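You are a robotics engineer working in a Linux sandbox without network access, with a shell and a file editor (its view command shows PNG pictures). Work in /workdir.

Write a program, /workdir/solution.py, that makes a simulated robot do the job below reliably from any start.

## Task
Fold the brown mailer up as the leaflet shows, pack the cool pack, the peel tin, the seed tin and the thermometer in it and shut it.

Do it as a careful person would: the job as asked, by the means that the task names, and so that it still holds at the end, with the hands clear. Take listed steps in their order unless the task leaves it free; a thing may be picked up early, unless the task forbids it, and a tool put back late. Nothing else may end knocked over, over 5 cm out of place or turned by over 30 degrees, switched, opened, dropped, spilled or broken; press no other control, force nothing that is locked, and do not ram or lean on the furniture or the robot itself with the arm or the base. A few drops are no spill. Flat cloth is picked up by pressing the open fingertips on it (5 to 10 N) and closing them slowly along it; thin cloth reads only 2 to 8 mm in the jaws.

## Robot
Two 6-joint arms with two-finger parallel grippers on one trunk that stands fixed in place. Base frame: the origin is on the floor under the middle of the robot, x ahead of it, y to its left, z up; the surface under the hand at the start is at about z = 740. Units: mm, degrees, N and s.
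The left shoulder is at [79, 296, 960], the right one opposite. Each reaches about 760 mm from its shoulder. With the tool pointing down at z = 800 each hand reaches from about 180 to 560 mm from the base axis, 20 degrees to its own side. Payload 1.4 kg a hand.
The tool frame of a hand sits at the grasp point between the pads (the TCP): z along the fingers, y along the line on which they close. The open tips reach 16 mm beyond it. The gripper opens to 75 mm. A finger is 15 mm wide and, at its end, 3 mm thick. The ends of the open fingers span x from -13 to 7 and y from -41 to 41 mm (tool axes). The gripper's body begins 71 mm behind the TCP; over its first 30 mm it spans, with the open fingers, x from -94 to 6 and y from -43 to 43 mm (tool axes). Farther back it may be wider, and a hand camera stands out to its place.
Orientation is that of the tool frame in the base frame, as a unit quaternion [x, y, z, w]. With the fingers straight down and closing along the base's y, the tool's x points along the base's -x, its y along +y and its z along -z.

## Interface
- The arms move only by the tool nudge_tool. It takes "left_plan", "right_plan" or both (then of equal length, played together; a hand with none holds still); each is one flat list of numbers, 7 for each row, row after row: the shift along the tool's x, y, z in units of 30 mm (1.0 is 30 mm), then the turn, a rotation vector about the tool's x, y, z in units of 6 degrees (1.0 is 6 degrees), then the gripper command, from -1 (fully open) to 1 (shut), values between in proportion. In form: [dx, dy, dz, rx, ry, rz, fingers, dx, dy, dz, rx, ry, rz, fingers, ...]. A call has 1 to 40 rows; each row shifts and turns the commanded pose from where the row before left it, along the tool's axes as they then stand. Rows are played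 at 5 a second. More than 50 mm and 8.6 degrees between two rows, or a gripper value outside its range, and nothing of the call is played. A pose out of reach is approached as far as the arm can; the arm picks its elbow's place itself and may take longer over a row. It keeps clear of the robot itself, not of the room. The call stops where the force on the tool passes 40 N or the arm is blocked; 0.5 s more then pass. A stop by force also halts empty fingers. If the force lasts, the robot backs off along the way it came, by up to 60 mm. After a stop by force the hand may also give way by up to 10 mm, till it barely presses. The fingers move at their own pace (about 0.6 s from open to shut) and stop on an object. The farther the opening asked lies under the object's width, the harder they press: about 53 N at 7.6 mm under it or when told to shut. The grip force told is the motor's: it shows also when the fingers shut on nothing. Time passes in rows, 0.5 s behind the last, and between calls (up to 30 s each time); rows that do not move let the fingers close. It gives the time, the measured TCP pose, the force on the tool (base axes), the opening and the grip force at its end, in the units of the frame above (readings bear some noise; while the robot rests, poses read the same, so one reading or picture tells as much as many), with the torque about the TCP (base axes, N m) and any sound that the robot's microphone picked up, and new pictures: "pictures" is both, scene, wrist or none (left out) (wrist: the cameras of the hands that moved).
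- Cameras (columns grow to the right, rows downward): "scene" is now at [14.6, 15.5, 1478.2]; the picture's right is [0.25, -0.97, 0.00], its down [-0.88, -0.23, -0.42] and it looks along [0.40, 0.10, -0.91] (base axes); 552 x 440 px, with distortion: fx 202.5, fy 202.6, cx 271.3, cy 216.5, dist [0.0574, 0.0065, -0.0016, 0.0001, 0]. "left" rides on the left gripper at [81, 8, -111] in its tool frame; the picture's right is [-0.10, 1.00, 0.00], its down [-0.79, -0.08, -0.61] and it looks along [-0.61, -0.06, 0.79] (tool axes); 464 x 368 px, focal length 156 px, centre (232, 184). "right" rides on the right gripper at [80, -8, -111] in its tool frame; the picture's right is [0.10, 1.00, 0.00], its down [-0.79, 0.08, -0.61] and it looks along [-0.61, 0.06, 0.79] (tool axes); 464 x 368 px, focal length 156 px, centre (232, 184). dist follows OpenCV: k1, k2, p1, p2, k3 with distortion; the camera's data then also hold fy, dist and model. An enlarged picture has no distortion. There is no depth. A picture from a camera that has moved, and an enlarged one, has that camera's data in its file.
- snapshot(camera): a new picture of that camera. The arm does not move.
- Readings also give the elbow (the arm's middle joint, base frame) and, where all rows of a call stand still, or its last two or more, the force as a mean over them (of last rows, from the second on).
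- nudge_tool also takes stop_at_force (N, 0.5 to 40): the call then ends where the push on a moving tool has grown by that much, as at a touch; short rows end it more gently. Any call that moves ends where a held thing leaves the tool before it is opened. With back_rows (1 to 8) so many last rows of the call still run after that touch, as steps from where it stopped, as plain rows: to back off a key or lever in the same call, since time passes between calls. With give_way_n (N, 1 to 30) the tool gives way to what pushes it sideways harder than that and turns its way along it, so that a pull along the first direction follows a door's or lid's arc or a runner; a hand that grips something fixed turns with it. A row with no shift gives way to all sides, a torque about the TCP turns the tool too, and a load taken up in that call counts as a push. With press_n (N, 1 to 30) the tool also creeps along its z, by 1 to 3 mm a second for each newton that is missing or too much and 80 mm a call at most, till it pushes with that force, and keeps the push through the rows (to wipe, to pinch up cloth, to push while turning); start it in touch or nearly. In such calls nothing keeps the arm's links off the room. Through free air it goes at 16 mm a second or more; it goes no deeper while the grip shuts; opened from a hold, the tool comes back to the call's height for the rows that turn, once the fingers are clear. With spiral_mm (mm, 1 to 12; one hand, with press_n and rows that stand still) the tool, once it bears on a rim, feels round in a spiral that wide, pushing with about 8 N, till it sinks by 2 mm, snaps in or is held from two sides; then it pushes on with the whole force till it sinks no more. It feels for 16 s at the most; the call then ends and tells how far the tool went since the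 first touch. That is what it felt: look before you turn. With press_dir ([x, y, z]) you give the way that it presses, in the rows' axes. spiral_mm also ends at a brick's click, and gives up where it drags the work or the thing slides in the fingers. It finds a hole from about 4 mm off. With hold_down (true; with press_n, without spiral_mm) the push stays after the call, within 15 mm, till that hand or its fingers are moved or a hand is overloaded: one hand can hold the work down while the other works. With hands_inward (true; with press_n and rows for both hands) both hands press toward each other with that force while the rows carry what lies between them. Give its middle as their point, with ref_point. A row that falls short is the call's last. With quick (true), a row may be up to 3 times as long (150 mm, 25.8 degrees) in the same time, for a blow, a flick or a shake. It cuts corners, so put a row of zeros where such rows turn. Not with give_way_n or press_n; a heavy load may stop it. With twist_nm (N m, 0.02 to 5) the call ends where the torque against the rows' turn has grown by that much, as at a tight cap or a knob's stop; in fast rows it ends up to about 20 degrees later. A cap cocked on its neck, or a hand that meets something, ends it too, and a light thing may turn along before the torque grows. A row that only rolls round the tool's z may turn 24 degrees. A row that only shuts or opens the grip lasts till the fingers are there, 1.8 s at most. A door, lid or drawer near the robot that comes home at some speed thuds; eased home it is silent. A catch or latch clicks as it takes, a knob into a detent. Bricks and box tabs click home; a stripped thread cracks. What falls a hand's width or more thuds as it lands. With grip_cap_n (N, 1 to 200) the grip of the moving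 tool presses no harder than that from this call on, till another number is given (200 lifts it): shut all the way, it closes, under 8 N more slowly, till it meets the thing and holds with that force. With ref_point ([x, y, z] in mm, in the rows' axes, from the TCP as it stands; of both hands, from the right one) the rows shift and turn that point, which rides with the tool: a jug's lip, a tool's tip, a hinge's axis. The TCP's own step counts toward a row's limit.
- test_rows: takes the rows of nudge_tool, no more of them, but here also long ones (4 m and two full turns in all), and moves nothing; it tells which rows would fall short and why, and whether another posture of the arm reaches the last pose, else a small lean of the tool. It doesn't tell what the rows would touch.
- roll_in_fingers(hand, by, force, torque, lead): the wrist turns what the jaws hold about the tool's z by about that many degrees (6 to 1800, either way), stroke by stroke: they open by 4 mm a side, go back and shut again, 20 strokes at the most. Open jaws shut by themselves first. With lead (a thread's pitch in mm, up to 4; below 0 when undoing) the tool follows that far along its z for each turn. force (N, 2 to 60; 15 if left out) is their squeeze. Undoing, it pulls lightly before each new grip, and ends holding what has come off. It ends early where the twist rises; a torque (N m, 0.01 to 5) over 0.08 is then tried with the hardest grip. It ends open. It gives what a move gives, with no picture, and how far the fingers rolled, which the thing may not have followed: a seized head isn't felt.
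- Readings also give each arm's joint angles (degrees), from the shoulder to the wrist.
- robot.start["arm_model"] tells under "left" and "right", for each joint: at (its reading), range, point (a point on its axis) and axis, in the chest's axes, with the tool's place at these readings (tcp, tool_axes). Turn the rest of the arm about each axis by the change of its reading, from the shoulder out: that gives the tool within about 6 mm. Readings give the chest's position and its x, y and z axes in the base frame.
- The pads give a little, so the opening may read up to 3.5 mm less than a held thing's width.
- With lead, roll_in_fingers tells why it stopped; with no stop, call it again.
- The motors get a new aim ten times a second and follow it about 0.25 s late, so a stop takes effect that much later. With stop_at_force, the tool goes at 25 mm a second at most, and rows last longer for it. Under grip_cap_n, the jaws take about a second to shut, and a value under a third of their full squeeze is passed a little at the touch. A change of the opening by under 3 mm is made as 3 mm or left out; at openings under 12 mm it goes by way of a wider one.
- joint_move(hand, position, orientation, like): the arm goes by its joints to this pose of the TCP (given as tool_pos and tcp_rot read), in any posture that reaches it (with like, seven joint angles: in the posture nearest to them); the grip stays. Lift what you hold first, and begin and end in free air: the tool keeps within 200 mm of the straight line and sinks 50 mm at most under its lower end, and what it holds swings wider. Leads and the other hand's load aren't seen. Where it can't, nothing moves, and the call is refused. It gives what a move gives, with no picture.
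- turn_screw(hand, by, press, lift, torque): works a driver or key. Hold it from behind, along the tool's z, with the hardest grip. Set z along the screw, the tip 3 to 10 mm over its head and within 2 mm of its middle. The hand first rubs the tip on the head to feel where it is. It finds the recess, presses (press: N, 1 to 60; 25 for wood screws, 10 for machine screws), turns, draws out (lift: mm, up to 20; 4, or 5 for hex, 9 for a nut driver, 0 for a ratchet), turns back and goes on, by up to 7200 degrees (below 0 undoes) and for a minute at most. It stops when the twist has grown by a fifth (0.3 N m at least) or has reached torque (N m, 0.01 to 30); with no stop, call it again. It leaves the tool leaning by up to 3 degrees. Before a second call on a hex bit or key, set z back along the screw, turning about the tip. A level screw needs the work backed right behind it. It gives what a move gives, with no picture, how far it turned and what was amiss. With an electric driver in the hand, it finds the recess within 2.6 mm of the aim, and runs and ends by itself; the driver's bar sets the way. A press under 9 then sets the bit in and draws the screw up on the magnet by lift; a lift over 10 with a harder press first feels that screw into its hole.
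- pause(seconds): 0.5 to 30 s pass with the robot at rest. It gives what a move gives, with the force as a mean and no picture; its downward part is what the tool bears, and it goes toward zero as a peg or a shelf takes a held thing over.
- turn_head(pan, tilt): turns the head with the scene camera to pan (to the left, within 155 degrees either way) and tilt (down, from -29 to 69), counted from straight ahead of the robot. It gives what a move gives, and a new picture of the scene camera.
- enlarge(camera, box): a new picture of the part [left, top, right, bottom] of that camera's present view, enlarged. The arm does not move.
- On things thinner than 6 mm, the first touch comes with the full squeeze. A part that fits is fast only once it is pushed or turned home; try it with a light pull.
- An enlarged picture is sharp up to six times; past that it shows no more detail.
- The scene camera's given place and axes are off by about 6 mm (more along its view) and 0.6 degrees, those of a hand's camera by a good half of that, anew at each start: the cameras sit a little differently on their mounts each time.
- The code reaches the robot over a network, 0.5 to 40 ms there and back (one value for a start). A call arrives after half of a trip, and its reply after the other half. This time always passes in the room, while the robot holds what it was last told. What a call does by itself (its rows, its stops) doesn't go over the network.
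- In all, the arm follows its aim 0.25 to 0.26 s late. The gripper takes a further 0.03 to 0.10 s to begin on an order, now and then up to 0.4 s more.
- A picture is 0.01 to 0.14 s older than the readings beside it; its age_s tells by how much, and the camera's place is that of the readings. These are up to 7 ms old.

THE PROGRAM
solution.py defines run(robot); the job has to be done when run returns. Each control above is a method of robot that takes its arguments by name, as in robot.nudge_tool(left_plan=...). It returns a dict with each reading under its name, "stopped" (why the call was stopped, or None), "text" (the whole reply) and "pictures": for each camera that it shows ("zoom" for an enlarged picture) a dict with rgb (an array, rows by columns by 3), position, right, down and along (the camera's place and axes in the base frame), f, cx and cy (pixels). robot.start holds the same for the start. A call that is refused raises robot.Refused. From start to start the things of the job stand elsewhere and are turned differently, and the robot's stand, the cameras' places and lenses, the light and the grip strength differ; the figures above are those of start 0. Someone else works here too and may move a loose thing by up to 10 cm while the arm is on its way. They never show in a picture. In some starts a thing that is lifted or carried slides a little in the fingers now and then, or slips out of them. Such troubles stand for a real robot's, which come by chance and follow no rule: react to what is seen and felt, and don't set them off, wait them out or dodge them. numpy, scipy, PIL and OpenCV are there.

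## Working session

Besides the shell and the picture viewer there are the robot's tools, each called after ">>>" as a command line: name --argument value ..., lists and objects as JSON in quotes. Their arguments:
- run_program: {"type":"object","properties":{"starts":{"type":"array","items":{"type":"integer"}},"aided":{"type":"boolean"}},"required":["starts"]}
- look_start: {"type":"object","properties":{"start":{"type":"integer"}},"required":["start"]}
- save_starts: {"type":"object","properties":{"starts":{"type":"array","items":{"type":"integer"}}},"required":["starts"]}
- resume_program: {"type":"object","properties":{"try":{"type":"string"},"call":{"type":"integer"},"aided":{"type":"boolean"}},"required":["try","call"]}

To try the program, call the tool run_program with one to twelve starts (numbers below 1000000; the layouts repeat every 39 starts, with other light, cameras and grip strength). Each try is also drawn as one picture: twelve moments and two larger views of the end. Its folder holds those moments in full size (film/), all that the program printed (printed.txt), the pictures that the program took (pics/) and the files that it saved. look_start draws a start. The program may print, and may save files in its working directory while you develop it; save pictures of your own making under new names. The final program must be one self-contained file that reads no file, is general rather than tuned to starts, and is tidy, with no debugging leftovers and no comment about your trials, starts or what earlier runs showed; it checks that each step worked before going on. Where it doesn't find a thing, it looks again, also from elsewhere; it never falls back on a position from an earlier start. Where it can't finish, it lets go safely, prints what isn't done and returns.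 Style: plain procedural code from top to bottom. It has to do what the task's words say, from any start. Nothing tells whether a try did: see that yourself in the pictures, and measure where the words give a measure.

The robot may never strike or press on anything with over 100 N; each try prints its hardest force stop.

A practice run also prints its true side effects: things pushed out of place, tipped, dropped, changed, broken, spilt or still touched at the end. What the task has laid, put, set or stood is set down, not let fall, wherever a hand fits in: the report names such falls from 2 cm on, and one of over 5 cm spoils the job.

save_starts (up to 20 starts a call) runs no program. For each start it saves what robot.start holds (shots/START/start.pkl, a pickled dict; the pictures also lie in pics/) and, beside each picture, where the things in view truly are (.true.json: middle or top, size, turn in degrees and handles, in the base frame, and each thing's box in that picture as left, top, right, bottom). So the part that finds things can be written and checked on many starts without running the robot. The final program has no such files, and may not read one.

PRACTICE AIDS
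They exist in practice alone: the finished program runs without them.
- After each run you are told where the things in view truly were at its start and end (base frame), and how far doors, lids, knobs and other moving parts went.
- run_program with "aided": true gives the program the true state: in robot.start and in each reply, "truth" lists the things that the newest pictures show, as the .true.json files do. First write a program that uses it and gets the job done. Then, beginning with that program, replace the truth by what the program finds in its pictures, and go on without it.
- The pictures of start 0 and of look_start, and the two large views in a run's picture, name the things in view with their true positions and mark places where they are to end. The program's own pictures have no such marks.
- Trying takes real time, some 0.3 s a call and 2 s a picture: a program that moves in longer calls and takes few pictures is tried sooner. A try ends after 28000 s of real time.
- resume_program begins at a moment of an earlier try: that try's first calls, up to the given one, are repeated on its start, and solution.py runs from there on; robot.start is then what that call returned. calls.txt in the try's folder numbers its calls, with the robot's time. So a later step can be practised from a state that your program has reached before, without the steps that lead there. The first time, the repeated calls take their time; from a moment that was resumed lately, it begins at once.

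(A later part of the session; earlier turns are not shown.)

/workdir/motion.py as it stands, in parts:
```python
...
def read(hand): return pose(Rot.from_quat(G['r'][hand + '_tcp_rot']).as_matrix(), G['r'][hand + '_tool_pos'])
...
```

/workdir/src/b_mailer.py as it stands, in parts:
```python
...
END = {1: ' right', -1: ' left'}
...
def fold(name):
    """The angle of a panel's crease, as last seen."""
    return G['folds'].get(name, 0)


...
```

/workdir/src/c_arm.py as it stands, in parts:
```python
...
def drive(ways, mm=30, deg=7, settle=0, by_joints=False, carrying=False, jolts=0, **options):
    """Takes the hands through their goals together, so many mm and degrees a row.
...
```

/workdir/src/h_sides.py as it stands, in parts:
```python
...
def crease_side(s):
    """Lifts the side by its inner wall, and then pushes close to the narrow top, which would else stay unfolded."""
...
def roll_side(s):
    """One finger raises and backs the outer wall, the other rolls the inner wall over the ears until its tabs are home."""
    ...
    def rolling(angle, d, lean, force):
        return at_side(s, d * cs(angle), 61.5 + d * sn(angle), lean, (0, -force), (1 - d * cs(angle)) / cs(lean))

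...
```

>>> resume_program --try "113_start60" --call 322 --aided true

```text
start 60: the program ran to its end; ended at 631 s after 28 calls; force stops 0; side effects: post box is still touched; picture: runs/116_start60/film.png
truly, at the start (base frame, mm): brown mailer middle [389.0, -7.0, 741.0], turned 41.0 degrees; cool pack middle [386.0, 360.0, 749.0], turned -120.0 degrees; brown mailer inside top [387.0, -4.0, 743.0], turned 41.0 degrees; peel tin middle [610.0, 251.0, 749.0], turned 120.0 degrees; seed tin middle [529.0, -241.0, 749.0], turned 27.0 degrees; thermometer middle [424.0, -229.0, 748.0], turned -109.0 degrees; brown mailer right lid wing middle [356.0, 190.0, 741.0], turned to 0.0 degrees (shut 90.0, open 0.0); brown mailer right back ear middle [421.0, 132.0, 741.0], turned to 0.0 degrees (shut 90.0, open 0.0); brown mailer lid middle [278.0, 121.0, 741.0], turned to -0.0 degrees (shut 90.0, open 0.0); brown mailer back wall middle [333.0, 58.0, 741.0], turned to -0.0 degrees (shut 90.0, open 0.0); brown mailer tuck flap middle [226.0, 182.0, 741.0], turned to -0.0 degrees (shut 90.0, open 0.0); brown mailer right outer wall middle [482.0, 73.0, 741.0], turned to -0.0 degrees (shut 90.0, open 0.0); brown mailer right wall top middle [506.0, 95.0, 741.0], turned to 0.0 degrees (shut 90.0, open 0.0); brown mailer right inner wall middle [530.0, 115.0, 741.0], turned to 0.0 degrees (shut 90.0, open 0.0); brown mailer left lid wing middle [200.0, 54.0, 741.0], turned to 0.0 degrees (shut 90.0, open 0.0); brown mailer left back ear middle [247.0, -18.0, 741.0], turned to 0.0 degrees (shut 90.0, open 0.0)
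truly, at the end (base frame, mm): brown mailer middle [401.0, 1.0, 741.0], turned -91.0 degrees; cool pack middle [386.0, 360.0, 749.0], turned -120.0 degrees; brown mailer inside top [405.0, 1.0, 743.0], turned -91.0 degrees; peel tin middle [480.0, 430.0, 749.0], turned 136.0 degrees; seed tin middle [429.0, -405.0, 749.0], turned 44.0 degrees; thermometer middle [333.0, -463.0, 748.0], turned 179.0 degrees; brown mailer right inner wall middle [400.0, -101.0, 803.0], turned to 71.1 degrees (shut 90.0, open 0.0); brown mailer left front ear middle [368.0, 93.0, 772.0], turned to 87.2 degrees (shut 90.0, open 0.0); brown mailer front wall middle [342.0, 2.0, 770.0], turned to 83.7 degrees (shut 90.0, open 0.0); brown mailer right wall top middle [400.0, -128.0, 791.0], turned to 38.4 degrees (shut 90.0, open 0.0); brown mailer right front ear middle [365.0, -90.0, 772.0], turned to 85.4 degrees (shut 90.0, open 0.0); brown mailer left back ear middle [438.0, 93.0, 772.0], turned to 83.6 degrees (shut 90.0, open 0.0); brown mailer right outer wall middle [400.0, -110.0, 765.0], turned to 52.0 degrees (shut 90.0, open 0.0); brown mailer back wall middle [462.0, 0.0, 770.0], turned to 81.9 degrees (shut 90.0, open 0.0); brown mailer right back ear middle [436.0, -92.0, 772.0], turned to 83.3 degrees (shut 90.0, open 0.0); brown mailer left outer wall middle [403.0, 124.0, 742.0], turned to 0.3 degrees (shut 90.0, open 0.0)
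truly, parts that move: brown mailer right lid wing turns from 90 (shut) to 0 (open) degrees: 0 at the start, 0 to 0 on the way, -0 at the end; brown mailer right back ear turns from 90 (shut) to 0 (open) degrees: 0 at the start, 0 to 91.2 on the way, 83.3 at the end; brown mailer lid turns from 90 (shut) to 0 (open) degrees: -0 at the start, -23.4 to -0 on the way, -23.4 at the end; brown mailer back wall turns from 90 (shut) to 0 (open) degrees: -0 at the start, -0 to 92.4 on the way, 81.9 at the end; brown mailer tuck flap turns from 90 (shut) to 0 (open) degrees: -0 at the start, -0 to 17.1 on the way, 17.1 at the end; brown mailer right outer wall turns from 90 (shut) to 0 (open) degrees: -0 at the start, -0 to 90.6 on the way, 52 at the end; brown mailer right wall top turns from 90 (shut) to 0 (open) degrees: 0 at the start, 0 to 65.8 on the way, 38.4 at the end; brown mailer right inner wall turns from 90 (shut) to 0 (open) degrees: 0 at the start, 0 to 120.1 on the way, 71.1 at the end
332 peek up [401.   3. -91.   0.] back:82 beL:84 beR:91 front:84 feL:87 feR:92 iR:66 oR:91 tR:38
333 STOPPED stopped in row 10 (right hand): the held thing left the tool; the commanded pose
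334 ridge r [ 83.4 -18.8  43.6] miss [ 1.2 -4.8 -8.4] F [2.6 0.5 8. ] w 13.8 ff 4.3
335 peek ridge [401.   3. -90.   0.] back:82 beL:84 beR:89 front:84 feL:87 feR:89 iR:100 oR:89 tR:66
337 peek after [401.   1. -91.   0.] back:81 beL:84 beR:90 front:84 feL:87 feR:90 iR:66 oR:90 tR:38
339 peek 222 [401.   1. -91.   0.] back:81 beL:84 beR:89 front:84 feL:87 feR:89 iR:93 oR:89 tR:54
340 240 r [ 79.5 -14.9  28.5] miss [ 4.3 -0.9 -1.8] F [-2.1  2.5 -0.6] w 19.2 ff 1.1
341 peek 240 [401.   1. -91.   0.] back:81 beL:84 beR:89 front:84 feL:87 feR:89 iR:108 oR:89 tR:57
342 shut r [ 88.3 -15.6  33.2] miss [ 3.3 -1.6 -2.8] F [-2.1  3.6 -5.3] w 9.9 ff 1.8
343 peek shut [401.   1. -91.   0.] back:82 beL:84 beR:90 front:84 feL:87 feR:90 iR:119 oR:90 tR:59
345 cap r [ 88.3 -15.7  33.4] miss [ 3.3 -1.7 -2.6] F [-4.1  5.8 -7.2] w 8.5 ff 19.5
346 peek cap [401.   1. -91.   0.] back:82 beL:84 beR:90 front:84 feL:87 feR:90 iR:120 oR:90 tR:60
347 seat r [ 89.4 -16.9  15.5] miss [ 4.4 -2.9 -5.5] F [ 0.8 -1.  24.4] w 9.0 ff 18.5
348 peek seat [401.   1. -91.   0.] back:82 beL:84 beR:90 front:84 feL:87 feR:90 iR:117 oR:90 tR:62
```

```bash
cd /workdir; wc -l src/*.py; cat src/h_sides.py
```

```text
   77 src/a_base.py
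  107 src/b_mailer.py
  289 src/c_arm.py
  218 src/d_sight.py
  104 src/e_calibrate.py
  229 src/f_things.py
  207 src/g_blank.py
  122 src/h_sides.py
  161 src/i_lid.py
  151 src/z_run.py
 1665 total
# ---------------------------------------------------------------- the ears and the side walls
# From here on the front wall faces the robot; s is 1 for the right side and -1 for the left.

HAND = {1: 'right', -1: 'left'}
FRONT = np.array([0, -1, 0])


def hold_floor(s):
    """The other hand holds the mailer down for work on side s."""
    hold(HAND[-s], rot([0, 1, 0], -14 * s) @ axes([0, sn(22), -cs(22)], FRONT), (-37 * s, -12, CARD), 20)


def from_side(s, lean, yaw):
    """Fingers that point in from side s, turned by yaw toward the back."""
    return axes([-s * sn(lean) * cs(yaw), sn(lean) * sn(yaw), -cs(lean)], FRONT)


def fold_ear(s, wall):
    hand, e, W = HAND[s], PANELS[wall][2][1], frames(G['folds'])[wall]
    ear = wall + ' ear' + END[s]
    first, clear, yaws = (-20, 8, [8, 40]) if wall == 'back' else (min(fold(ear), -14), 18, [0, 10])

    def way(angle, r=28, force=0, z=20, off=0):
        along, away = np.array([s * cs(angle), 0, sn(angle)]), np.array([s * sn(angle), 0, -cs(angle)])
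        p = xf(W, [90 * s, (56.5 + z) * e, 1.4] + r * along + (7 + off) * away)
        F = [-force * s * sn(min(angle, 90)), -force * e * cs(min(angle, 90)), 0]
        return at_mailer(from_side(s, 57, np.interp(angle, [30, 145], yaws)), [*p[:2], z], TIP, F)

    travel({hand: way(first, 80, 0, 45, clear)})
    drive({hand: [way(first, r, 0, 20, clear) for r in (60, 40)] + [way(a, 38 - a / 9, .5 + a / 70) for a in range(0, 101, 20)]
           + [way(120, 30, 2.5), way(135, 36, 3.5), way(146, 42, 4.5)]}, 12)
    call('pause', seconds=6)
    dbg(peek('ear'))
    drive({hand: [way(125, 32), way(95), way(75, off=25, z=25), way(75, off=60, z=55)]}, 20)
    G['folds'][ear] = 85


def straighten(s, wall):
    """Pushes the front or back wall upright again by its end."""
    e = PANELS[wall][2][1]

    def way(u, off, z=34, force=0):
        return at_mailer(from_side(s, 60, -8 if e > 0 else 20), [u * s, (64.5 + off) * e, z], TIP, [0, -force * e, 0])

    travel({HAND[s]: way(150, 20, 55)})
    drive({HAND[s]: [way(120, 20), way(83, 20), way(83, -3, force=2)]}, 12, settle=1)
    drive({HAND[s]: [way(83, 12), way(150, 12, 55)]}, 20)
    G['folds'][wall] = 85


def at_side(s, r, z, lean, F=(0, 0), w=0, tip=0):
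    """The inner fingertip r outside the side wall's crease and z over the table; or the point so far inward of it."""
    R = rot([0, s, 0], lean) @ axes([0, sn(20), -cs(20)], FRONT)
    return at_mailer(R, [(93.2 + r) * s, -14, z], (0, -(w / 2 + tip) * s * np.sign(R[0, 1]), 16), [s * F[0], 0, F[1]], w)


def on_inner(s, outer, top, inner, d, lean, force=0, w=0, tip=3, drag=0):
    """A fingertip on the inner wall, d from its crease, when the side's three creases are folded by these angles."""
    angles = np.cumsum([outer, top, inner, -90])
    r, z = np.array([cs(angles), sn(angles)]) @ [58.1, 6.8, d, 1.4]
    return at_side(s, r, 1.4 + z, lean, np.array([cs(angles), sn(angles)]) @ [0, 0, drag, -force], w, tip)


def crease_side(s):
    """Lifts the side by its inner wall, and then pushes close to the narrow top, which would else stay unfolded."""
    hand = HAND[s]
    travel({hand: at_side(s, 150, 50, 55)})
    drive({hand: [at_side(s, r, 11, 55, tip=3) for r in (132, 104)]}, 10)
    drive({hand: [on_inner(s, a, 0, 20 + .3 * a, 37 + a / 15, 60, 1 + a / 50) for a in (10, 25, 40, 55, 70, 50, 25)]}, 15)
    dbg(peek('rest'))
    drive({hand: [on_inner(s, a, 0, 20, 10, 60, a / 30, 25) for a in (20, 40, 60, 75, 88)]}, 12)
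    dbg(peek('up'))
    drive({hand: [on_inner(s, 90, a, 25 + a / 4, 10 + a / 20, 56 - a / 2, 4 + a / 16, 25, 3 - a / 28, a / 16) for a in (20, 40, 60, 80)]}, 4, 4, 2)
    dbg(sh('top', hand), peek('top'))
    drive({hand: [on_inner(s, 90, 35, 15, 13, 35, 0, 25), on_inner(s, 65, 20, 15, 13, 50, 0, 30), at_side(s, 50, 90, 55, w=70)]}, 12)
    dbg(peek('rest'))


def roll_side(s):
    """One finger raises and backs the outer wall, the other rolls the inner wall over the ears until its tabs are home."""
    hand = HAND[s]

    def backing(outer, lean, w):
        return at_side(s, 46 * cs(outer) + 1.4 * sn(outer), 46 * sn(outer), lean, (-outer / 30, 0), w, -w)

    def rolling(angle, d, lean, force):
        return at_side(s, d * cs(angle), 61.5 + d * sn(angle), lean, (0, -force), (1 - d * cs(angle)) / cs(lean))

    travel({hand: drawn_back(backing(35, 58, 70), 40)})
    drive({hand: [backing(*a) for a in ((35, 58, 70), (55, 58, 70), (72, 55, 66), (89, 50, 60))]}, 12)
    dbg(peek('up'))
    if fold('outer' + END[s]) >= 35:  # it has sprung open again: a short roll draws the narrow top further over
        way = [at_side(s, -11, z, lean, (-force / 5, -force), 13 / cs(lean)) for z, lean, force in
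               ((71, 52, 0), (63, 48, 4), (57, 32, 12), (52, 15, 19))]
        drive({hand: way}, 5, 4, 3)
        dbg(sh('ridge', hand), peek('ridge'))
        drive({hand: [way[0], backing(89, 50, 60)]}, 12)
        dbg(peek('after'))
    drive({hand: [rolling(*a) for a in ((153, 43, 44, 2), (170, 40, 32, 4), (195, 41, 18, 4), (222, 44, 4, 3))]}, 6, 4)
    dbg(peek('222'))
    drive({hand: [rolling(*a) for a in ((232, 41, 0, 0), (240, 36, 0, 0))]}, 4, 4, 1)
    dbg(sh('240', hand), peek('240'))
    drive({hand: at_side(s, -8.2, 36, 0, w=9.6)}, 1.5, settle=2)  # rising, for the tabs ride over the floor
    dbg(sh('shut', hand), peek('shut'))
    drive({hand: stay(hand, w=0)}, settle=2)
    drive({hand: stay(hand)}, settle=3, grip_cap_n=16)  # a light grip is only to be had by way of a hard one
    dbg(sh('cap', hand), peek('cap'))
    drive({hand: [at_side(s, -8.2, z, 0, (0, -force), tip=4.8) for z, force in ((30, 8), (27, 14), (24, 19), (21, 22))]}, 1, settle=2)
    dbg(sh('seat', hand), peek('seat'))
    drive({hand: [stay(hand, F=np.zeros(3), w=18), at_side(s, -18, 27, 0, w=30)]}, 10, settle=2, grip_cap_n=200)
    drive({hand: at_side(s, -18, 85, 0, w=30)})
    G['folds'].update({'outer' + END[s]: 90, 'top' + END[s]: 85, 'inner' + END[s]: 95})


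def press_home(s):
    """Presses on the top of a rolled side wall, which drives its tabs through their slots."""
    hand = HAND[s]
    travel({hand: at_side(s, -5, 85, 0)}, settle=2)
    drive({hand: [at_side(s, -5, 66, 0), at_side(s, -5, 62, 0, (0, -17))]}, 5, settle=1)
    bear(hand, 23)
    dbg(sh('press', hand), peek('press'))
    drive({hand: at_side(s, -5, 110, 0)})
```

```bash
cd /workdir; cat src/z_run.py; cat dev/dev.py; cat build.py
```

```text
# ---------------------------------------------------------------- the job

def until(what, done, act, free=None, tries=5):
    """Does a step and looks at what came of it, until it is done; a mailer that has strayed is first drawn back."""
    dbg(mark(what))
    for tried in range(tries + 1):
        try:
            if tried:
                look(free)
            if done():
                return
            if tried < tries:
                dbg(tried and say('AGAIN', what))
                if 'work place' in G and fold('lid') < 12 and not lies_at(G['work place'], 28, 7):
                    dbg(say('AGAIN: strayed', place_of(G['B'])))
                    draw_round(G['work place'])
                else:
                    act()
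                go_home()
        except Stopped as why:
            dbg(say('FAILED', what, why))
            if not withdraw():
                raise Unfinished(f'{what}: {why}') from None
    raise Unfinished(what)


def begin():
    """Finds the table and the blank, and calibrates on it."""
    go_home(out=480)
    head = call('turn_head', pan=0, tilt=60)['pictures']['scene']
    G['head'] = dict(head, pose=camera(head), size=np.array(head['rgb'].shape[1::-1]))
    p = overview()
    survey_table(p)
    search_mailer(p, 180)
    look()
    until('finding out where the hands are', lambda: G['rounds'], lambda: calibrate(FIRST_VIEWS))


def lay_out():
    """Moves the things out of the way and slides the blank crosswise before the robot."""
    s = 1 if abs(wrapped(place_of(G['B'])[2])) < 90 else -1
    target = flat(max(350, G['edge'] + 75), -60 * s, 90 - 90 * s)
    swept = np.concatenate([xf(on_the_way(G['B'], target, t), card_points({}, 27))[:, :2] for t in np.linspace(0, 1, 9)])
    go_home(out=480)
    p = overview()
    for name in THINGS:
        G['things'][name] = np.r_[fit_thing(p, name, (460, 0), (290, 620))[0], 0]
    for name in THINGS:
        find(name)

    def aside(name):
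        place = G['things'][name]
        near = norm([place[0] - 60, abs(place[1]) - 300]) < 560
        return near and abs(place[1]) > 345 and norm(swept - place[:2], axis=1).min() > 40 + THINGS[name][0] / 2

    for name in sorted(THINGS, key=lambda name: -abs(G['things'][name][1])):
        until(f'moving the {name} aside', lambda: find(name) or aside(name), lambda: park(name, swept), tries=5)
    until('sliding the blank into place', lambda: lies_at(target, 20, 7), lambda: slide(target), tries=10)
    until('finding out where the hands are', lambda: len(G['rounds']) > 1, lambda: calibrate(SECOND_VIEWS))


def long_walls():
    lid_hand = 'left' if near_side()[0] < 0 else 'right'
    until('lifting the front wall', lambda: fold('front') > 13, lambda: pinch_up(OTHER[lid_hand], 'front', 35, 58), {'front': (0, 45)}, 6)
    until('lifting the tuck flap', lambda: fold('tuck') > 15, lambda: pinch_up(lid_hand, 'tuck', 0, 52.5), {'tuck': (0, 60)}, 6)
    until('folding the back wall up', lambda: fold('back') > 79, lambda: raise_back(lid_hand),
          {'back': (0, 100), 'lid': (-45, 45), 'tuck': (0, 60)})
    until('folding the front wall up', lambda: fold('front') > 83, lambda: raise_front(OTHER[lid_hand]),
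          {'front': (10, 100), 'back': (65, 100), 'lid': (-45, 20)})
    target = flat(max(390, G['edge'] + 75), 0, -90)
    until('turning the mailer to face the robot', lambda: lies_at(target, 18, 6), lambda: draw_round(target),
          {'front': (65, 100), 'back': (65, 100), 'lid': (-45, 20), 'tuck': (0, 60), 'front ear left': (-50, 0), 'front ear right': (-50, 0)})
    G['work place'] = target


def ears(s):
    names = {wall: wall + ' ear' + END[s] for wall in ('back', 'front')}

    def act():
        hold_floor(s)
        for wall, name in names.items():
            if fold(name) < 72:
                fold_ear(s, wall)
        go_home(HAND[s])
        let_go(HAND[-s])

    until(f'folding the{END[s]} ears in', lambda: min(map(fold, names.values())) >= 72, act,
          {'front': (60, 100), 'back': (60, 100), 'lid': (-45, 20), **dict.fromkeys(names.values(), (-50, 110))})


def side(s):
    outer, top, inner = (name + END[s] for name in ('outer', 'top', 'inner'))
    until(f'lifting the{END[s]} inner wall', lambda: fold(inner) > 12, lambda: pinch_up(HAND[s], inner, 10, 55.4, 32, 20), {inner: (0, 45)}, 6)

    def act():
        hold_floor(s)
        for wall in 'back', 'front':
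            if fold(wall) < 84:
                straighten(s, wall)
        if fold(outer) < 35:
            crease_side(s)
        roll_side(s)
        press_home(s)
        go_home(HAND[s])
        let_go(HAND[-s])

    until(f'folding the{END[s]} side wall', lambda: fold(outer) > 82 and fold(top) + fold(inner) > 165, act,
          {'front': (70, 100), 'back': (70, 100), 'lid': (-45, 20), outer: (0, 92), top: (0, 95), inner: (0, 105)})


def packing():
    for name, u, base in (('cool pack', -32, None), ('peel tin', 32, None), ('seed tin', 0, 'peel tin'), ('thermometer', 0, 'cool pack')):
        def packed():
            find(name)
            P = xf(inv(G['B']), placed(outline(name, 0, 0), G['things'][name][None, :3])[0])
            clear = abs(P[:, 0]).max() < 76 and -48 < P[:, 1].min() and P[:, 1].max() < 60  # of the wings and the tuck flap
            return clear and G['laid'] == name or name in G['packed']

        until(f'packing the {name}', packed, lambda: pack(name, u, base), tries=8)
        G['packed'].add(name)


def closing():
    for s in END:
        wing = 'wing' + END[s]
        until(f'folding the{END[s]} wing', lambda: fold(wing) > 82, lambda: fold_wing(s), {'lid': (-45, 40), 'tuck': (0, 60), wing: (0, 120)})
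    until('folding the tuck flap', lambda: fold('tuck') > 38, fold_tuck, {'lid': (-30, 40), 'tuck': (0, 80)})
    until('shutting the lid', lambda: lid_from_side() > 85, shut_lid, {'lid': (-10, 91), 'tuck': (0, 100)}, 9)


STEPS = {'finding the mailer': begin, 'laying it out': lay_out, 'the front and back walls': long_walls,
         'the right ears': lambda: ears(1), 'the left ears': lambda: ears(-1),
         'the right side wall': lambda: side(1), 'the left side wall': lambda: side(-1),
         'packing': packing, 'shutting the mailer': closing}


def run(robot):
    G.update(robot=robot, reply=robot.start, eye=np.eye(4), B=flat(400, 0, 0), folds={}, things={}, packed=set(),
             laid=None, rounds=[], ends=[], dips={})
    dbg(log('start', robot.start))
    for hand in SIDE:
        G[hand] = dict(goal=goal(np.eye(3), UP, w=75), errors=np.zeros(21), trailing=np.zeros(6))
        take_stock(hand)
    for i, step in enumerate(STEPS.values()):
        try:
            step()
        except (Stopped, Unfinished) as why:
            withdraw()
            print(f'Gave up at {why}. Not done:', ', '.join(list(STEPS)[i:]))
            return
    print('The mailer is folded, packed and shut.')
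import pickle, glob, time, sys
np.set_printoptions(precision=1, suppress=True, linewidth=170)
LOG = [0]
def dbg(*a): pass
def say(*a):
    if DRY or PEEK or a[0] in ('FAILED', 'STOPPED', 'AGAIN'): print(LOG[0] - 1, *a)
    if not DRY: print(LOG[0] - 1, *a, file=open('say.txt', 'a'))
def strip(b):
    if isinstance(b, dict): return {x: strip(y) for x, y in b.items() if x not in ('rgb', 'robot', 'arm_model') and not callable(y)}
    return b
def log(kind, r, **k):
    d = strip(r); d.update(k, kind=kind, n=LOG[0], G=strip({a: b for a, b in G.items() if a != 'reply'}))
    if not DRY:
        for c, p in r.get('pictures', {}).items(): cv2.imwrite(f'L{LOG[0]:03d}_{c}.png', p['rgb'][..., ::-1])
        pickle.dump(d, open('log.pkl', 'ab'))
    LOG[0] += 1
    if r.get('truth'): TRUTH[:] = r['truth']
    if r.get('stopped'): say('STOPPED', r['stopped'][:80])
    if r.get('heard'): say('heard', r['heard'])
DRY = False; TRUTH = []
def mark(tag):
    LOG[0] -= 1; log('mark', dict(G['reply'], pictures={}, stopped=None, heard=None, truth=None), tag=tag); say('MARK', tag, 't=%.0f' % G['reply']['time'])
def entries(name):
    f = open(glob.glob(f'/workdir/runs/{name}/log.pkl')[0], 'rb'); out = []
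    while True:
        try: out.append(pickle.load(f))
        except EOFError: return out
def picture(name, e):
    c, p = next(iter(e['pictures'].items())); p = dict(p)
    p['rgb'] = cv2.imread(glob.glob(f"/workdir/runs/{name}/L{e['n']:03d}_{c}.png")[0])[..., ::-1].copy(); return p
def resume(robot, name, n):
    L = [e for e in entries(name) if e['n'] <= n]
    G.update(L[-1]['G']); G['robot'] = robot
    G['reply'] = robot.start if 'left_tool_pos' in robot.start else [e for e in L if 'left_tool_pos' in e][-1]
    LOG[0] = n; log('start', G['reply'])
def true_state(truth):
    ang = {}; B = None
    for t in truth or []:
        if t['name'] == 'brown mailer': B = np.array([*t['centre'][:2], t['yaw'], t['tilt']])
        if 'now' in t and t['name'].startswith('brown'):
            w = t['name'].split()[2:]; s = ' ' + w[0] if w[0] in ('left', 'right') else ''; w = ' '.join(w[bool(s):])
            ang[{'front wall': 'front', 'back wall': 'back', 'tuck flap': 'tuck', 'outer wall': 'outer', 'inner wall': 'inner', 'wall top': 'top', 'lid wing': 'wing'}.get(w, w) + s] = t['now']
    return B, ang, {t['name']: t for t in truth or [] if 'centre' in t}
def short(k): return ''.join(w[0] for w in k.split()[:-1]) + k.split()[-1][0].upper() if ' ' in k else k
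def report(tag, names=None):
    B, ang, _ = true_state(TRUTH); b = place_of(G['B'])
    off = '' if B is None else 'err %s tilt %d' % (np.array([*(b - B[:3])[:2], wrapped(b[2] - B[2])]), B[3])
    say(tag, b.round(), off, ' '.join(f"{short(k)}:{G['folds'].get(k, 0):.0f}" + (f'/{ang[k]:.0f}' if k in ang else '') for k in PANELS
                                      if (names is None or k in names) and abs(G['folds'].get(k, 0)) + abs(ang.get(k, 0)) > 3 or abs(G['folds'].get(k, 0) - ang.get(k, G['folds'].get(k, 0))) > 8))
def report_item(name):
    t = true_state(TRUTH)[2].get(name); p = G['things'].get(name)
    say(name, p if p is None else p.round(), *([] if t is None else ['true', t['centre'], t['yaw'], t['tilt']]))
def sh(tag, hand):
    g = stay(hand); Bi = inv(G['B']); p = xf(Bi @ where(hand), g['point'])
    say(tag, hand[0], p, 'miss', p - xf(Bi @ g['T'], g['point']), 'F', Bi[:3, :3] @ G['reply'][hand + '_contact_force'], 'w', width(hand), 'ff', G['reply'][hand + '_finger_force'])
def peek(tag=''):
    if not PEEK: return
    zoom(xf(G['B'], [0, 20, 50]), 230); B, ang, _ = true_state(TRUTH)
    say('peek', tag, B, ' '.join(f'{short(n)}:{a:.0f}' for n, a in sorted(ang.items()) if abs(a) > 1.5))
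PEEK = False
SPLIT = [False]
_drive = drive
def drive(ways, *a, **k):
    if not SPLIT[0] or k.get('by_joints'): return _drive(ways, *a, **k)
    ways = {h: w if isinstance(w, list) else [w] for h, w in ways.items()}
    SPLIT[0] = False
    try:
        for i in range(max(map(len, ways.values()))):
            _drive({h: w[min(i, len(w) - 1)] for h, w in ways.items()}, *a, **k)
            zoom(xf(G['B'], [0, 60, 40]), 260); B, ang, _ = true_state(TRUTH); h = list(ways)[0]; g = stay(h); Bi = inv(G['B']); p = xf(Bi @ where(h), g['point'])
            say(h[0], p.round(), 'miss', (p - xf(Bi @ g['T'], g['point'])).round(), 'F', (Bi[:3, :3] @ G['reply'][h + '_contact_force']).round(), 'w %.0f ff %.0f' % (width(h), G['reply'][h + '_finger_force']),
                B, ' '.join(f'{short(n)}:{a:.0f}' for n, a in sorted(ang.items()) if n in WATCH), 'd %.0f off %.0f' % tuple(xf(inv(lid_frames(ang.get('lid', 0), ang.get('tuck', 0))['tuck']), p)[1:] - [224, 0]))
    finally: SPLIT[0] = True
WATCH = ['back', 'lid', 'tuck']
import sys, glob, re
src = '\n\n'.join(open(f).read().strip('\n') + '\n' for f in sorted(glob.glob('/workdir/src/*.py')))
if sys.argv[1:] == ['final']:
    src = ''.join(l for l in src.splitlines(True) if not l.lstrip().startswith('dbg('))
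    assert 'dbg' not in src
else:
    src += '\n' + open('/workdir/dev/dev.py').read() + ''.join('\n' + open(f).read() for f in sys.argv[1:])
open('/workdir/solution.py', 'w').write(src)
compile(src, 'solution.py', 'exec')
```

```bash
cd /workdir; python3 - <<'E'
import re
s=open('src/h_sides.py').read()
a=s.index("    if fold('outer' + END[s]) >= 35:  # it has sprung")
b=s.index("    drive({hand: [rolling(*a) for a in ((153")
s=s[:a]+s[b:]
s=s.replace("def roll_side(s):","def roll_side(s, grip):").replace("grip_cap_n=16)  # a light","grip_cap_n=grip)  # a light")
open('src/h_sides.py','w').write(s)
s=open('src/z_run.py').read()
s=s.replace("""        if fold(outer) < 35:
            crease_side(s)
        roll_side(s)
""","""        sprung_open = fold(outer) >= 35
        if not sprung_open:
            crease_side(s)
        roll_side(s, 23 if sprung_open else 16)
""")
open('src/z_run.py','w').write(s)
E
python3 build.py; cat src/a_base.py src/b_mailer.py src/c_arm.py
```

```text
"""Folds the brown mailer up, packs the four things in it and shuts it."""
import re
from contextlib import suppress

import cv2
import numpy as np
from numpy.linalg import inv, norm
from scipy.ndimage import map_coordinates
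from scipy.optimize import least_squares
from scipy.spatial.transform import Rotation

G = {}  # what is known of the robot, the mailer and the things
UP = np.array([0, 0, 1.0])


class Stopped(Exception):
    """A move was cut short, or did not have its effect; the step is to be tried again."""


class Unfinished(Exception):
    """A step cannot be brought off."""


# ---------------------------------------------------------------- geometry

def sn(deg):
    return np.sin(np.radians(deg))


def cs(deg):
    return np.cos(np.radians(deg))


def azimuth(v):
    return np.degrees(np.arctan2(v[1], v[0]))


def wrapped(deg, period=360):
    return (deg + period / 2) % period - period / 2


def rot(axis, deg):
    x, y, z = np.asarray(axis, float) / norm(axis)
    K = np.array([[0, -z, y], [z, 0, -x], [-y, x, 0]])
    return np.eye(3) + sn(deg) * K + (1 - cs(deg)) * K @ K


def rotvec(R):
    return Rotation.from_matrix(R).as_rotvec()


def pose(R, p):
    T = np.eye(4)
    T[:3, :3], T[:3, 3] = R, p
    return T


def shift(p):
    return pose(np.eye(3), p)


def twist(x):
    return pose(Rotation.from_rotvec(x[3:]).as_matrix(), x[:3])


def xf(T, points):
    return np.asarray(points, float) @ T[:3, :3].T + T[:3, 3]


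def between(A, B, t):
    turn = Rotation.from_rotvec(t * rotvec(A[:3, :3].T @ B[:3, :3])).as_matrix()
    return pose(A[:3, :3] @ turn, A[:3, 3] + t * (B[:3, 3] - A[:3, 3]))


def gap(A, B):
    """How many millimetres and degrees two poses lie apart."""
    return np.array([norm(A[:3, 3] - B[:3, 3]), np.degrees(norm(rotvec(A[:3, :3].T @ B[:3, :3])))])


# ---------------------------------------------------------------- the mailer
# Its frame: origin on the table under the middle of its floor, u to the right, v toward the lid.

TABLE = 740.0
CARD = 2.8
MIDDLE = np.array([0, 60, CARD])  # of the flat blank


def mirrored(points, su=-1, sv=1):
    return [(su * u, sv * v) for u, v in points]


def rect(u0, u1, v0, v1):
    return [(u0, v0), (u1, v0), (u1, v1), (u0, v1)]


def both_halves(points):
    return points + mirrored(points)[::-1]


NOTCH = [(2, -104), (7.4, -107), (10.5, -114.5)]
EAR = [(90, 60), (138, 60), (141.7, 63.3), (141.7, 96.3), (117, 110.5), (90, 112.3)]
WING = [(82.2, 117.5), (93, 120), (104, 126.5), (117, 141), (131, 163.5), (131, 200.5), (82.2, 217.5)]
TUCK = [(77.2, 224), (77.2, 254.5), (75.5, 263), (70.8, 270), (63.6, 274.8), (55.2, 276.5)]
INNER = [(158.1, -54.2), (213.5, -51), (213.5, 51), (158.1, 54.2)]

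# panel: the panel that it hangs on, a point of their crease, the way out from the crease, the outline when flat
PANELS = {'floor': (None, None, None, rect(-93.2, 93.2, -56.5, 56.5)),
          'front': ('floor', (0, -56.5), (0, -1), both_halves(NOTCH + [(90, -114.5), (90, -56.5)])),
          'back': ('floor', (0, 56.5), (0, 1), rect(-90, 90, 56.5, 114.4)),
          'lid': ('back', (0, 114.4), (0, 1), rect(-82.2, 82.2, 114.4, 224)),
          'tuck': ('lid', (0, 224), (0, 1), both_halves(TUCK))}
END = {1: ' right', -1: ' left'}
for s, end in END.items():
    PANELS['front ear' + end] = ('front', (90 * s, 0), (s, 0), mirrored(EAR, s, -1))
    PANELS['back ear' + end] = ('back', (90 * s, 0), (s, 0), mirrored(EAR, s))
    PANELS['outer' + end] = ('floor', (93.2 * s, 0), (s, 0), rect(93.2 * s, 151.3 * s, -57.7, 57.7))
    PANELS['top' + end] = ('outer' + end, (151.3 * s, 0), (s, 0), rect(151.3 * s, 158.1 * s, -54.5, 54.5))
    PANELS['inner' + end] = ('top' + end, (158.1 * s, 0), (s, 0), mirrored(INNER, s))
    PANELS['wing' + end] = ('lid', (82.2 * s, 0), (s, 0), mirrored(WING, s))


def flat(x, y, yaw):
    return pose(rot(UP, yaw), [x, y, TABLE])


def place_of(B):
    return np.array([B[0, 3], B[1, 3], np.degrees(np.arctan2(B[1, 0], B[0, 0]))])


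def mailer_is_at(B):
    """Notes the mailer's place; what is packed has gone along."""
    for name in G['packed']:
        *place, z = G['things'][name]
        G['things'][name] = np.r_[place_of(B @ inv(G['B']) @ flat(*place)), z]
    G['B'] = B


def fold(name):
    """The angle of a panel's crease, as last seen."""
    return G['folds'].get(name, 0)


def frames(folds):
    """For each panel, where its points of the flat blank go when the creases are folded by these angles."""
    F = {'floor': np.eye(4)}
    for name, (parent, c, out, _) in PANELS.items():
        if parent:
            R, c = rot([out[1], -out[0], 0], folds.get(name, 0)), np.array([*c, CARD / 2])
            F[name] = F[parent] @ pose(R, c - R @ c)
    return F


def panel_map():
    """The flat blank in half millimetres, each panel filled with its number, from 1 on."""
    image = np.zeros((1200, 1200), np.uint8)
    for i, panel in enumerate(PANELS.values()):
        cv2.fillPoly(image, [np.round(np.array(panel[3]) * 2 + 600).astype(np.int32)], i + 1)
    return image


PANEL_MAP = panel_map()


def panel_at(uv):
    k = np.clip(uv * 2 + 600.5, 0, 1199).astype(int)
    return PANEL_MAP[k[..., 1], k[..., 0]]


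def edge_points():
    """Points along the panels' edges: place, way out, panel, and how far it is to the next piece of card."""
    rows = []
    for i, panel in enumerate(PANELS.values()):
        corners = np.array(panel[3], float)
        for a, b in zip(corners, np.roll(corners, -1, 0)):
            n = max(1, round(norm(b - a) / 4))
            out = np.array([b[1] - a[1], a[0] - b[0]]) / norm(b - a)
            out *= -1 if panel_at((a + b) / 2 + 1.5 * out) == i + 1 else 1
            for p in a + np.outer((np.arange(n) + .5) / n, b - a):
                rows.append([*p, *out, i, next((d for d in range(1, 9) if panel_at(p + d * out)), 9)])
    rows = np.array(rows)
    return rows[:, :2], rows[:, 2:4], rows[:, 4].astype(int), rows[:, 5]


EDGE, EDGE_OUT, EDGE_PANEL, EDGE_GAP = edge_points()


# ---------------------------------------------------------------- the arms

SIDE = {'left': 1, 'right': -1}
OTHER = {'left': 'right', 'right': 'left'}
TIP = np.array([0, 0, 16.0])
LIMITS = np.array([[-148, 173], [-88, 118], [2, 175], [-88, 88], [2, 178], [-118, 118]])
STIFFNESS = np.array([200, 330, 250, 27, 30, 10]) * np.pi / 180  # N m per degree
PLAY = np.array([.12, .3, .12, .55, .6, .55])  # degrees by which friction makes a joint trail
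SAG = np.array([0, .02, .13, .55, .7, 1.0])  # degrees per N m of weight that the readings do not show
MASSES = np.array([0, 1.4, 1.0, .45, .4, .7])
MOUNT = {'left': twist(np.array([80.45, 7.72, -111.41, -.496, -.5476, 1.6018])),
         'right': twist(np.array([80.48, -7.76, -110.64, -.5337, -.4833, 1.4155]))}
HAND_CORNERS = np.array([(x, y, z) for y in (-30, 30) for x, z in
                         ((6, 16), (-92, -56), (-94, -101), (97, -96), (97, -130), (-80, -200), (-8, -200))])


def forward(hand, q):
    """The tool's pose, and a point and the direction of each joint's axis."""
    s = SIDE[hand]
    points = np.array([[60, 300 * s, 919], [80, 300 * s, 960], [80, 300 * s, 1224],
                       [20, 300 * s, 1469], [-19.5, 300 * s, 1543], [20, 300 * s, 1543]])
    joints = np.array([[0, 0, -s], [0, 1, 0], [0, 1, 0], [0, 1, 0], [-s, 0, 0], [0, 1, 0]])
    T, P, A = np.eye(4), [], []
    for point, joint, angle in zip(points, joints, q):
        P.append(xf(T, point))
        A.append(T[:3, :3] @ joint)
        R = rot(joint, angle)
        T = T @ pose(R, point - R @ point)
    return T @ pose([[1, 0, 0], [0, 0, -s], [0, s, 0]], [64, 133.7 * s, 1543]), np.array(P), np.array(A)


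def inverse(hand, T):
    """The joint angles, elbow up, and how far they are from their limits: below 0 is out of reach."""
    s, x, z = SIDE[hand], T[:3, 0], T[:3, 2]
    wrist = T[:3, 3] - 166.3 * z - 44 * x - [60, 300 * s, 960]
    q1 = azimuth(wrist)
    out, across = np.array([cs(q1), sn(q1), 0]), np.array([-sn(q1), cs(q1), 0])
    pitch = azimuth([z[2], z @ out]) % 360
    r, h = wrist @ out - 20 - 74 * sn(pitch), wrist[2] - 74 * cs(pitch)
    upper, fore = 264, np.hypot(245, 60)
    bend = np.degrees(np.arccos(np.clip((r * r + h * h - upper ** 2 - fore ** 2) / (2 * upper * fore), -1, 1)))
    q2 = azimuth([h, r]) - azimuth([upper + fore * cs(bend), fore * sn(bend)])
    q3 = bend + azimuth([245, 60])
    q5 = np.degrees(np.arccos(np.clip(-s * (z @ across), -1, 1)))
    axis5 = out * cs(pitch) - UP * sn(pitch)
    q = np.array([-s * q1, q2, q3, pitch - q2 - q3, q5, azimuth([axis5 @ x, -s * (np.cross(axis5, x) @ z)])])
    return q, min((q - LIMITS[:, 0]).min(), (LIMITS[:, 1] - q).min(), (upper + fore - 12 - np.hypot(r, h)) / 2)


def room(hand, T):
    """How far a pose is from the arm's limits and from the robot's own stand; below 0 it cannot be taken."""
    P = xf(T, HAND_CORNERS)
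    return min(inverse(hand, T)[1], np.maximum(P[:, 0] - 167, P[:, 2] - 885).min() / 2)


def weight_torques(hand, q):
    T, P, A = forward(hand, q)
    centres = np.array([P[0], (P[1] + P[2]) / 2, (P[2] + P[3]) / 2, P[4], P[5], xf(T, [-35, 0, -100])])
    return np.array([np.cross(9.8e-3 * MASSES[j:] @ (centres[j:] - P[j]), -UP) @ A[j] for j in range(6)])


def joint_errors(errors, torques):
    """An arm's errors: six joint offsets, six of its camera's mount, six additions to the sag, three of its shoulder."""
    return errors[:6] + (SAG + errors[12:18]) * torques


def true_pose(hand, errors, q, torques):
    return shift(errors[18:]) @ forward(hand, q + joint_errors(errors, torques))[0]


def mount(hand, errors):
    return MOUNT[hand] @ twist(np.r_[errors[6:9], np.radians(errors[9:12])])


def reading(hand):
    return pose(Rotation.from_quat(G['reply'][hand + '_tcp_rot']).as_matrix(), G['reply'][hand + '_tool_pos'])


def joints_for(hand, T):
    """The joint readings at which the hand truly has that pose."""
    errors = G[hand]['errors']
    q = inverse(hand, shift(-errors[18:]) @ T)[0]
    return q - joint_errors(errors, weight_torques(hand, q))


def where(hand):
    """The hand's true pose."""
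    q = inverse(hand, reading(hand))[0]
    return true_pose(hand, G[hand]['errors'], q, weight_torques(hand, q))


def width(hand):
    return G['reply'][hand + '_grip_width']


# ---------------------------------------------------------------- moving
# A goal holds a hand's pose T, the point of the tool that does the work, the force F there and the opening w.

def call(name, **arguments):
    try:
        reply = getattr(G['robot'], name)(**arguments)
    except G['robot'].Refused as why:
        for hand in SIDE:
            take_stock(hand)
        raise Stopped(why) from None
    if 'left_tool_pos' in reply:
        G['reply'] = reply
    dbg(log(name, reply, args=arguments))
    return reply


def axes(z, x):
    """Tool axes with the fingers along z and the camera's side as near to x as can be."""
    z = np.array(z, float) / norm(z)
    x = x - z * (z @ x)
    return np.array([x / norm(x), np.cross(z, x) / norm(x), z]).T


def aim(lean, toward):
    """Fingers leant from straight down toward an azimuth, the camera trailing."""
    return rot(UP, toward) @ rot([0, -1, 0], lean) @ np.diag([-1, 1, -1])


def lowest(R):
    """The lowest point of the shut fingertips."""
    corners = np.array([(x, y, 16) for x in (-6, 6.5) for y in (-3, 3)])
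    return corners[corners @ R[2] < (corners @ R[2]).min() + 1].mean(0)


def goal(R, p, point=TIP, F=(0, 0, 0), w=0):
    point = np.array(point, float)
    return dict(T=pose(R, p - R @ point), point=point, F=np.array(F, float), w=w)


def moved(g, T):
    return dict(g, T=T @ g['T'], F=T[:3, :3] @ g['F'])


def at_mailer(*arguments, **named):
    """A goal given in the mailer's frame."""
    return moved(goal(*arguments, **named), G['B'])


def stay(hand, **changes):
    return dict(G[hand]['goal'], **changes)


def drawn_back(g, mm, up=0):
    return dict(moved(g, shift(up * UP - mm * g['T'][:3, 2])), F=np.zeros(3))


def take_stock(hand):
    """After a stop the robot aims the hand at where it is."""
    G[hand].update(goal=stay(hand, T=where(hand), F=np.zeros(3)), sent=reading(hand), q=inverse(hand, reading(hand))[0])


def in_reach(hand, g):
    """The goal, tilted about its working point by the least that brings it within the arm's range."""
    p = xf(g['T'], g['point'])

    def spare(T):
        return min(room(hand, T) + 2, room(hand, forward(hand, joints_for(hand, T))[0]))

    for tilt in range(0, 41, 2):
        turns = [rot([cs(a), sn(a), 0], tilt) for a in range(0, 360 if tilt else 1, 45)]
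        T = max((pose(R, p - R @ p) @ g['T'] for R in turns), key=spare)
        if spare(T) > 2:
            dbg(tilt and say('TILTED', hand, tilt))
            return dict(g, T=T)
    raise Stopped('out of reach')


def blend(hand, a, b, t, by_joints):
    g = {k: a[k] + t * (b[k] - a[k]) for k in ('point', 'F', 'w')}
    if by_joints and t < 1:
        qa, qb = inverse(hand, a['T'])[0], inverse(hand, b['T'])[0]
        return in_reach(hand, dict(g, T=forward(hand, qa + t * (qb - qa))[0]))
    return dict(g, T=between(a['T'] @ shift(a['point']), b['T'] @ shift(b['point']), t) @ shift(-g['point']))


def command(hand, g):
    """The pose to ask for so that the goal comes true, in spite of the joints' errors, softness and friction."""
    arm, q = G[hand], joints_for(hand, g['T'])
    T, P, A = forward(hand, q)
    torques = (np.cross((xf(T, g['point']) - P) / 1e3, g['F']) * A).sum(1)
    arm.update(trailing=np.clip(arm['trailing'] + (q - arm['q']) / .4, -1, 1), q=q)
    return forward(hand, q + torques / STIFFNESS + PLAY * arm['trailing'])[0]


def rows_to(goals, mm, deg, by_joints):
    """The rows that take each hand from its last goal to the one given."""
    rows = {hand: [] for hand in goals}
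    steps = max(max(*gap(stay(h)['T'], g['T']) / (mm, deg), norm(g['F'] - stay(h)['F']) / 8, 1) for h, g in goals.items())
    for t in np.linspace(0, 1, int(np.ceil(steps)) + 1)[1:]:
        now = {h: blend(h, stay(h), g, t, by_joints) for h, g in goals.items()}
        asked = {h: command(h, g) for h, g in now.items()}
        parts = int(max(max(gap(G[h]['sent'], T) / (48, 8.4)) for h, T in asked.items())) + 1
        for h, T in asked.items():
            poses = [between(G[h]['sent'], T, k / parts) for k in range(parts + 1)]
            for D in (inv(A) @ B for A, B in zip(poses, poses[1:])):
                rows[h].append([*D[:3, 3] / 30, *np.degrees(rotvec(D[:3, :3])) / 6, np.clip(1 - now[h]['w'] / 37.5, -1, 1)])
            G[h]['sent'] = T
    for h, g in goals.items():
        G[h]['goal'] = g
    return rows


def drive(ways, mm=30, deg=7, settle=0, by_joints=False, carrying=False, jolts=0, **options):
    """Takes the hands through their goals together, so many mm and degrees a row.

    Raises Stopped at a stop; but it goes on where card merely leaves the fingers, and after so many jolts.
    """
    ways = {h: [in_reach(h, g) for g in (way if isinstance(way, list) else [way])] for h, way in ways.items()}
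    pressing = {h: stay(h) for h in SIDE if h not in ways and norm(stay(h)['F'])}
    rows, ends = {h: [] for h in ways}, []
    for i in range(max(map(len, ways.values()))):
        for h, more in rows_to({h: way[min(i, len(way) - 1)] for h, way in ways.items()}, mm, deg, by_joints).items():
            rows[h] += more
        ends.append(len(rows[h]))
    rows = {h: r + [[0] * 6 + r[-1][6:]] * settle for h, r in rows.items()}
    for first in range(0, ends[-1] + settle, 40):
        reply = call('nudge_tool', **{h + '_plan': np.ravel(r[first:first + 40]).tolist() for h, r in rows.items()}, **options)
        why = reply['stopped'] or ''
        short = [h for h in ways if h + ' hand out of reach' in reply['text']]
        for h in SIDE if why else short:
            take_stock(h)
        row = re.search(r'row (\d+)', why)
        if 'left the tool' in why and not carrying or why and jolts > 0:
            done = np.searchsorted(ends, first + int(row[1])) if row else len(ends)
            rest = {h: way[min(done, len(way) - 1):] for h, way in ways.items()}
            return drive({**rest, **pressing}, mm, deg, settle, by_joints, jolts=jolts - 1, **options)
        if why or short:
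            raise Stopped(why or 'out of reach')


def travel(ways, **options):
    drive(ways, 42, 7.5, by_joints=True, **options)


def bear(hand, newtons):
    """Corrects the hand's height until it presses down that hard; returns by how much."""
    total = 0
    for _ in range(3):
        excess = G['reply'][hand + '_contact_force'][2] - newtons
        if abs(excess) > 3.5 and excess * total >= 0:  # not to and fro: the joints' friction turns round with the hand
            rise = np.clip(excess / 3, -4, 4)
            drive({hand: moved(stay(hand), shift(rise * UP))})
            total += rise
    return total


def above(g, height):
    """The goal with the fingertips lifted to that height over the table."""
    return dict(moved(g, shift((TABLE + height - xf(g['T'], TIP)[2]) * UP)), F=np.zeros(3))


def home(hand, w=75, out=310):
    return goal(aim(20, (out - 390) * .44 * SIDE[hand]), [295, out * SIDE[hand], 890], w=w)


def go_home(*hands, out=310):
    """Takes the hands out of the head camera's view of the work."""
    travel({h: home(h, stay(h)['w'], out) for h in hands or SIDE})
    for h in hands or SIDE:  # rows add up from the robot's own aim, which stops and shortfalls change: set it anew
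        T = G[h]['sent']
        call('joint_move', hand=h, position=T[:3, 3].tolist(), like=G['reply'][h + '_joint angles'],
             orientation=Rotation.from_matrix(T[:3, :3]).as_quat().tolist())


def withdraw():
    """After a mishap: lets go, and draws the hands back and up and home; tells whether they got there."""
    low = [h for h in SIDE if gap(stay(h)['T'], home(h)['T'])[0] > 60]
    for h in low:
        with suppress(Stopped):
            drive({h: stay(h, F=np.zeros(3), w=max(width(h) + 12, stay(h)['w']) if width(h) > 1 else 0)}, grip_cap_n=200)
    for back, up, apart in (60, 15, 0), (60, 15, 8), (20, 70, 20), (0, 120, 40):
        for h in list(low):
            with suppress(Stopped):
                g = moved(drawn_back(stay(h), back, up), shift([0, apart * SIDE[h], 0]))
                drive({h: [g, above(g, max(150, xf(g['T'], TIP)[2] - TABLE))]})
                low.remove(h)
        with suppress(Stopped):
            if not low:
                go_home()
                return True
        low = low or list(SIDE)
    return False
```

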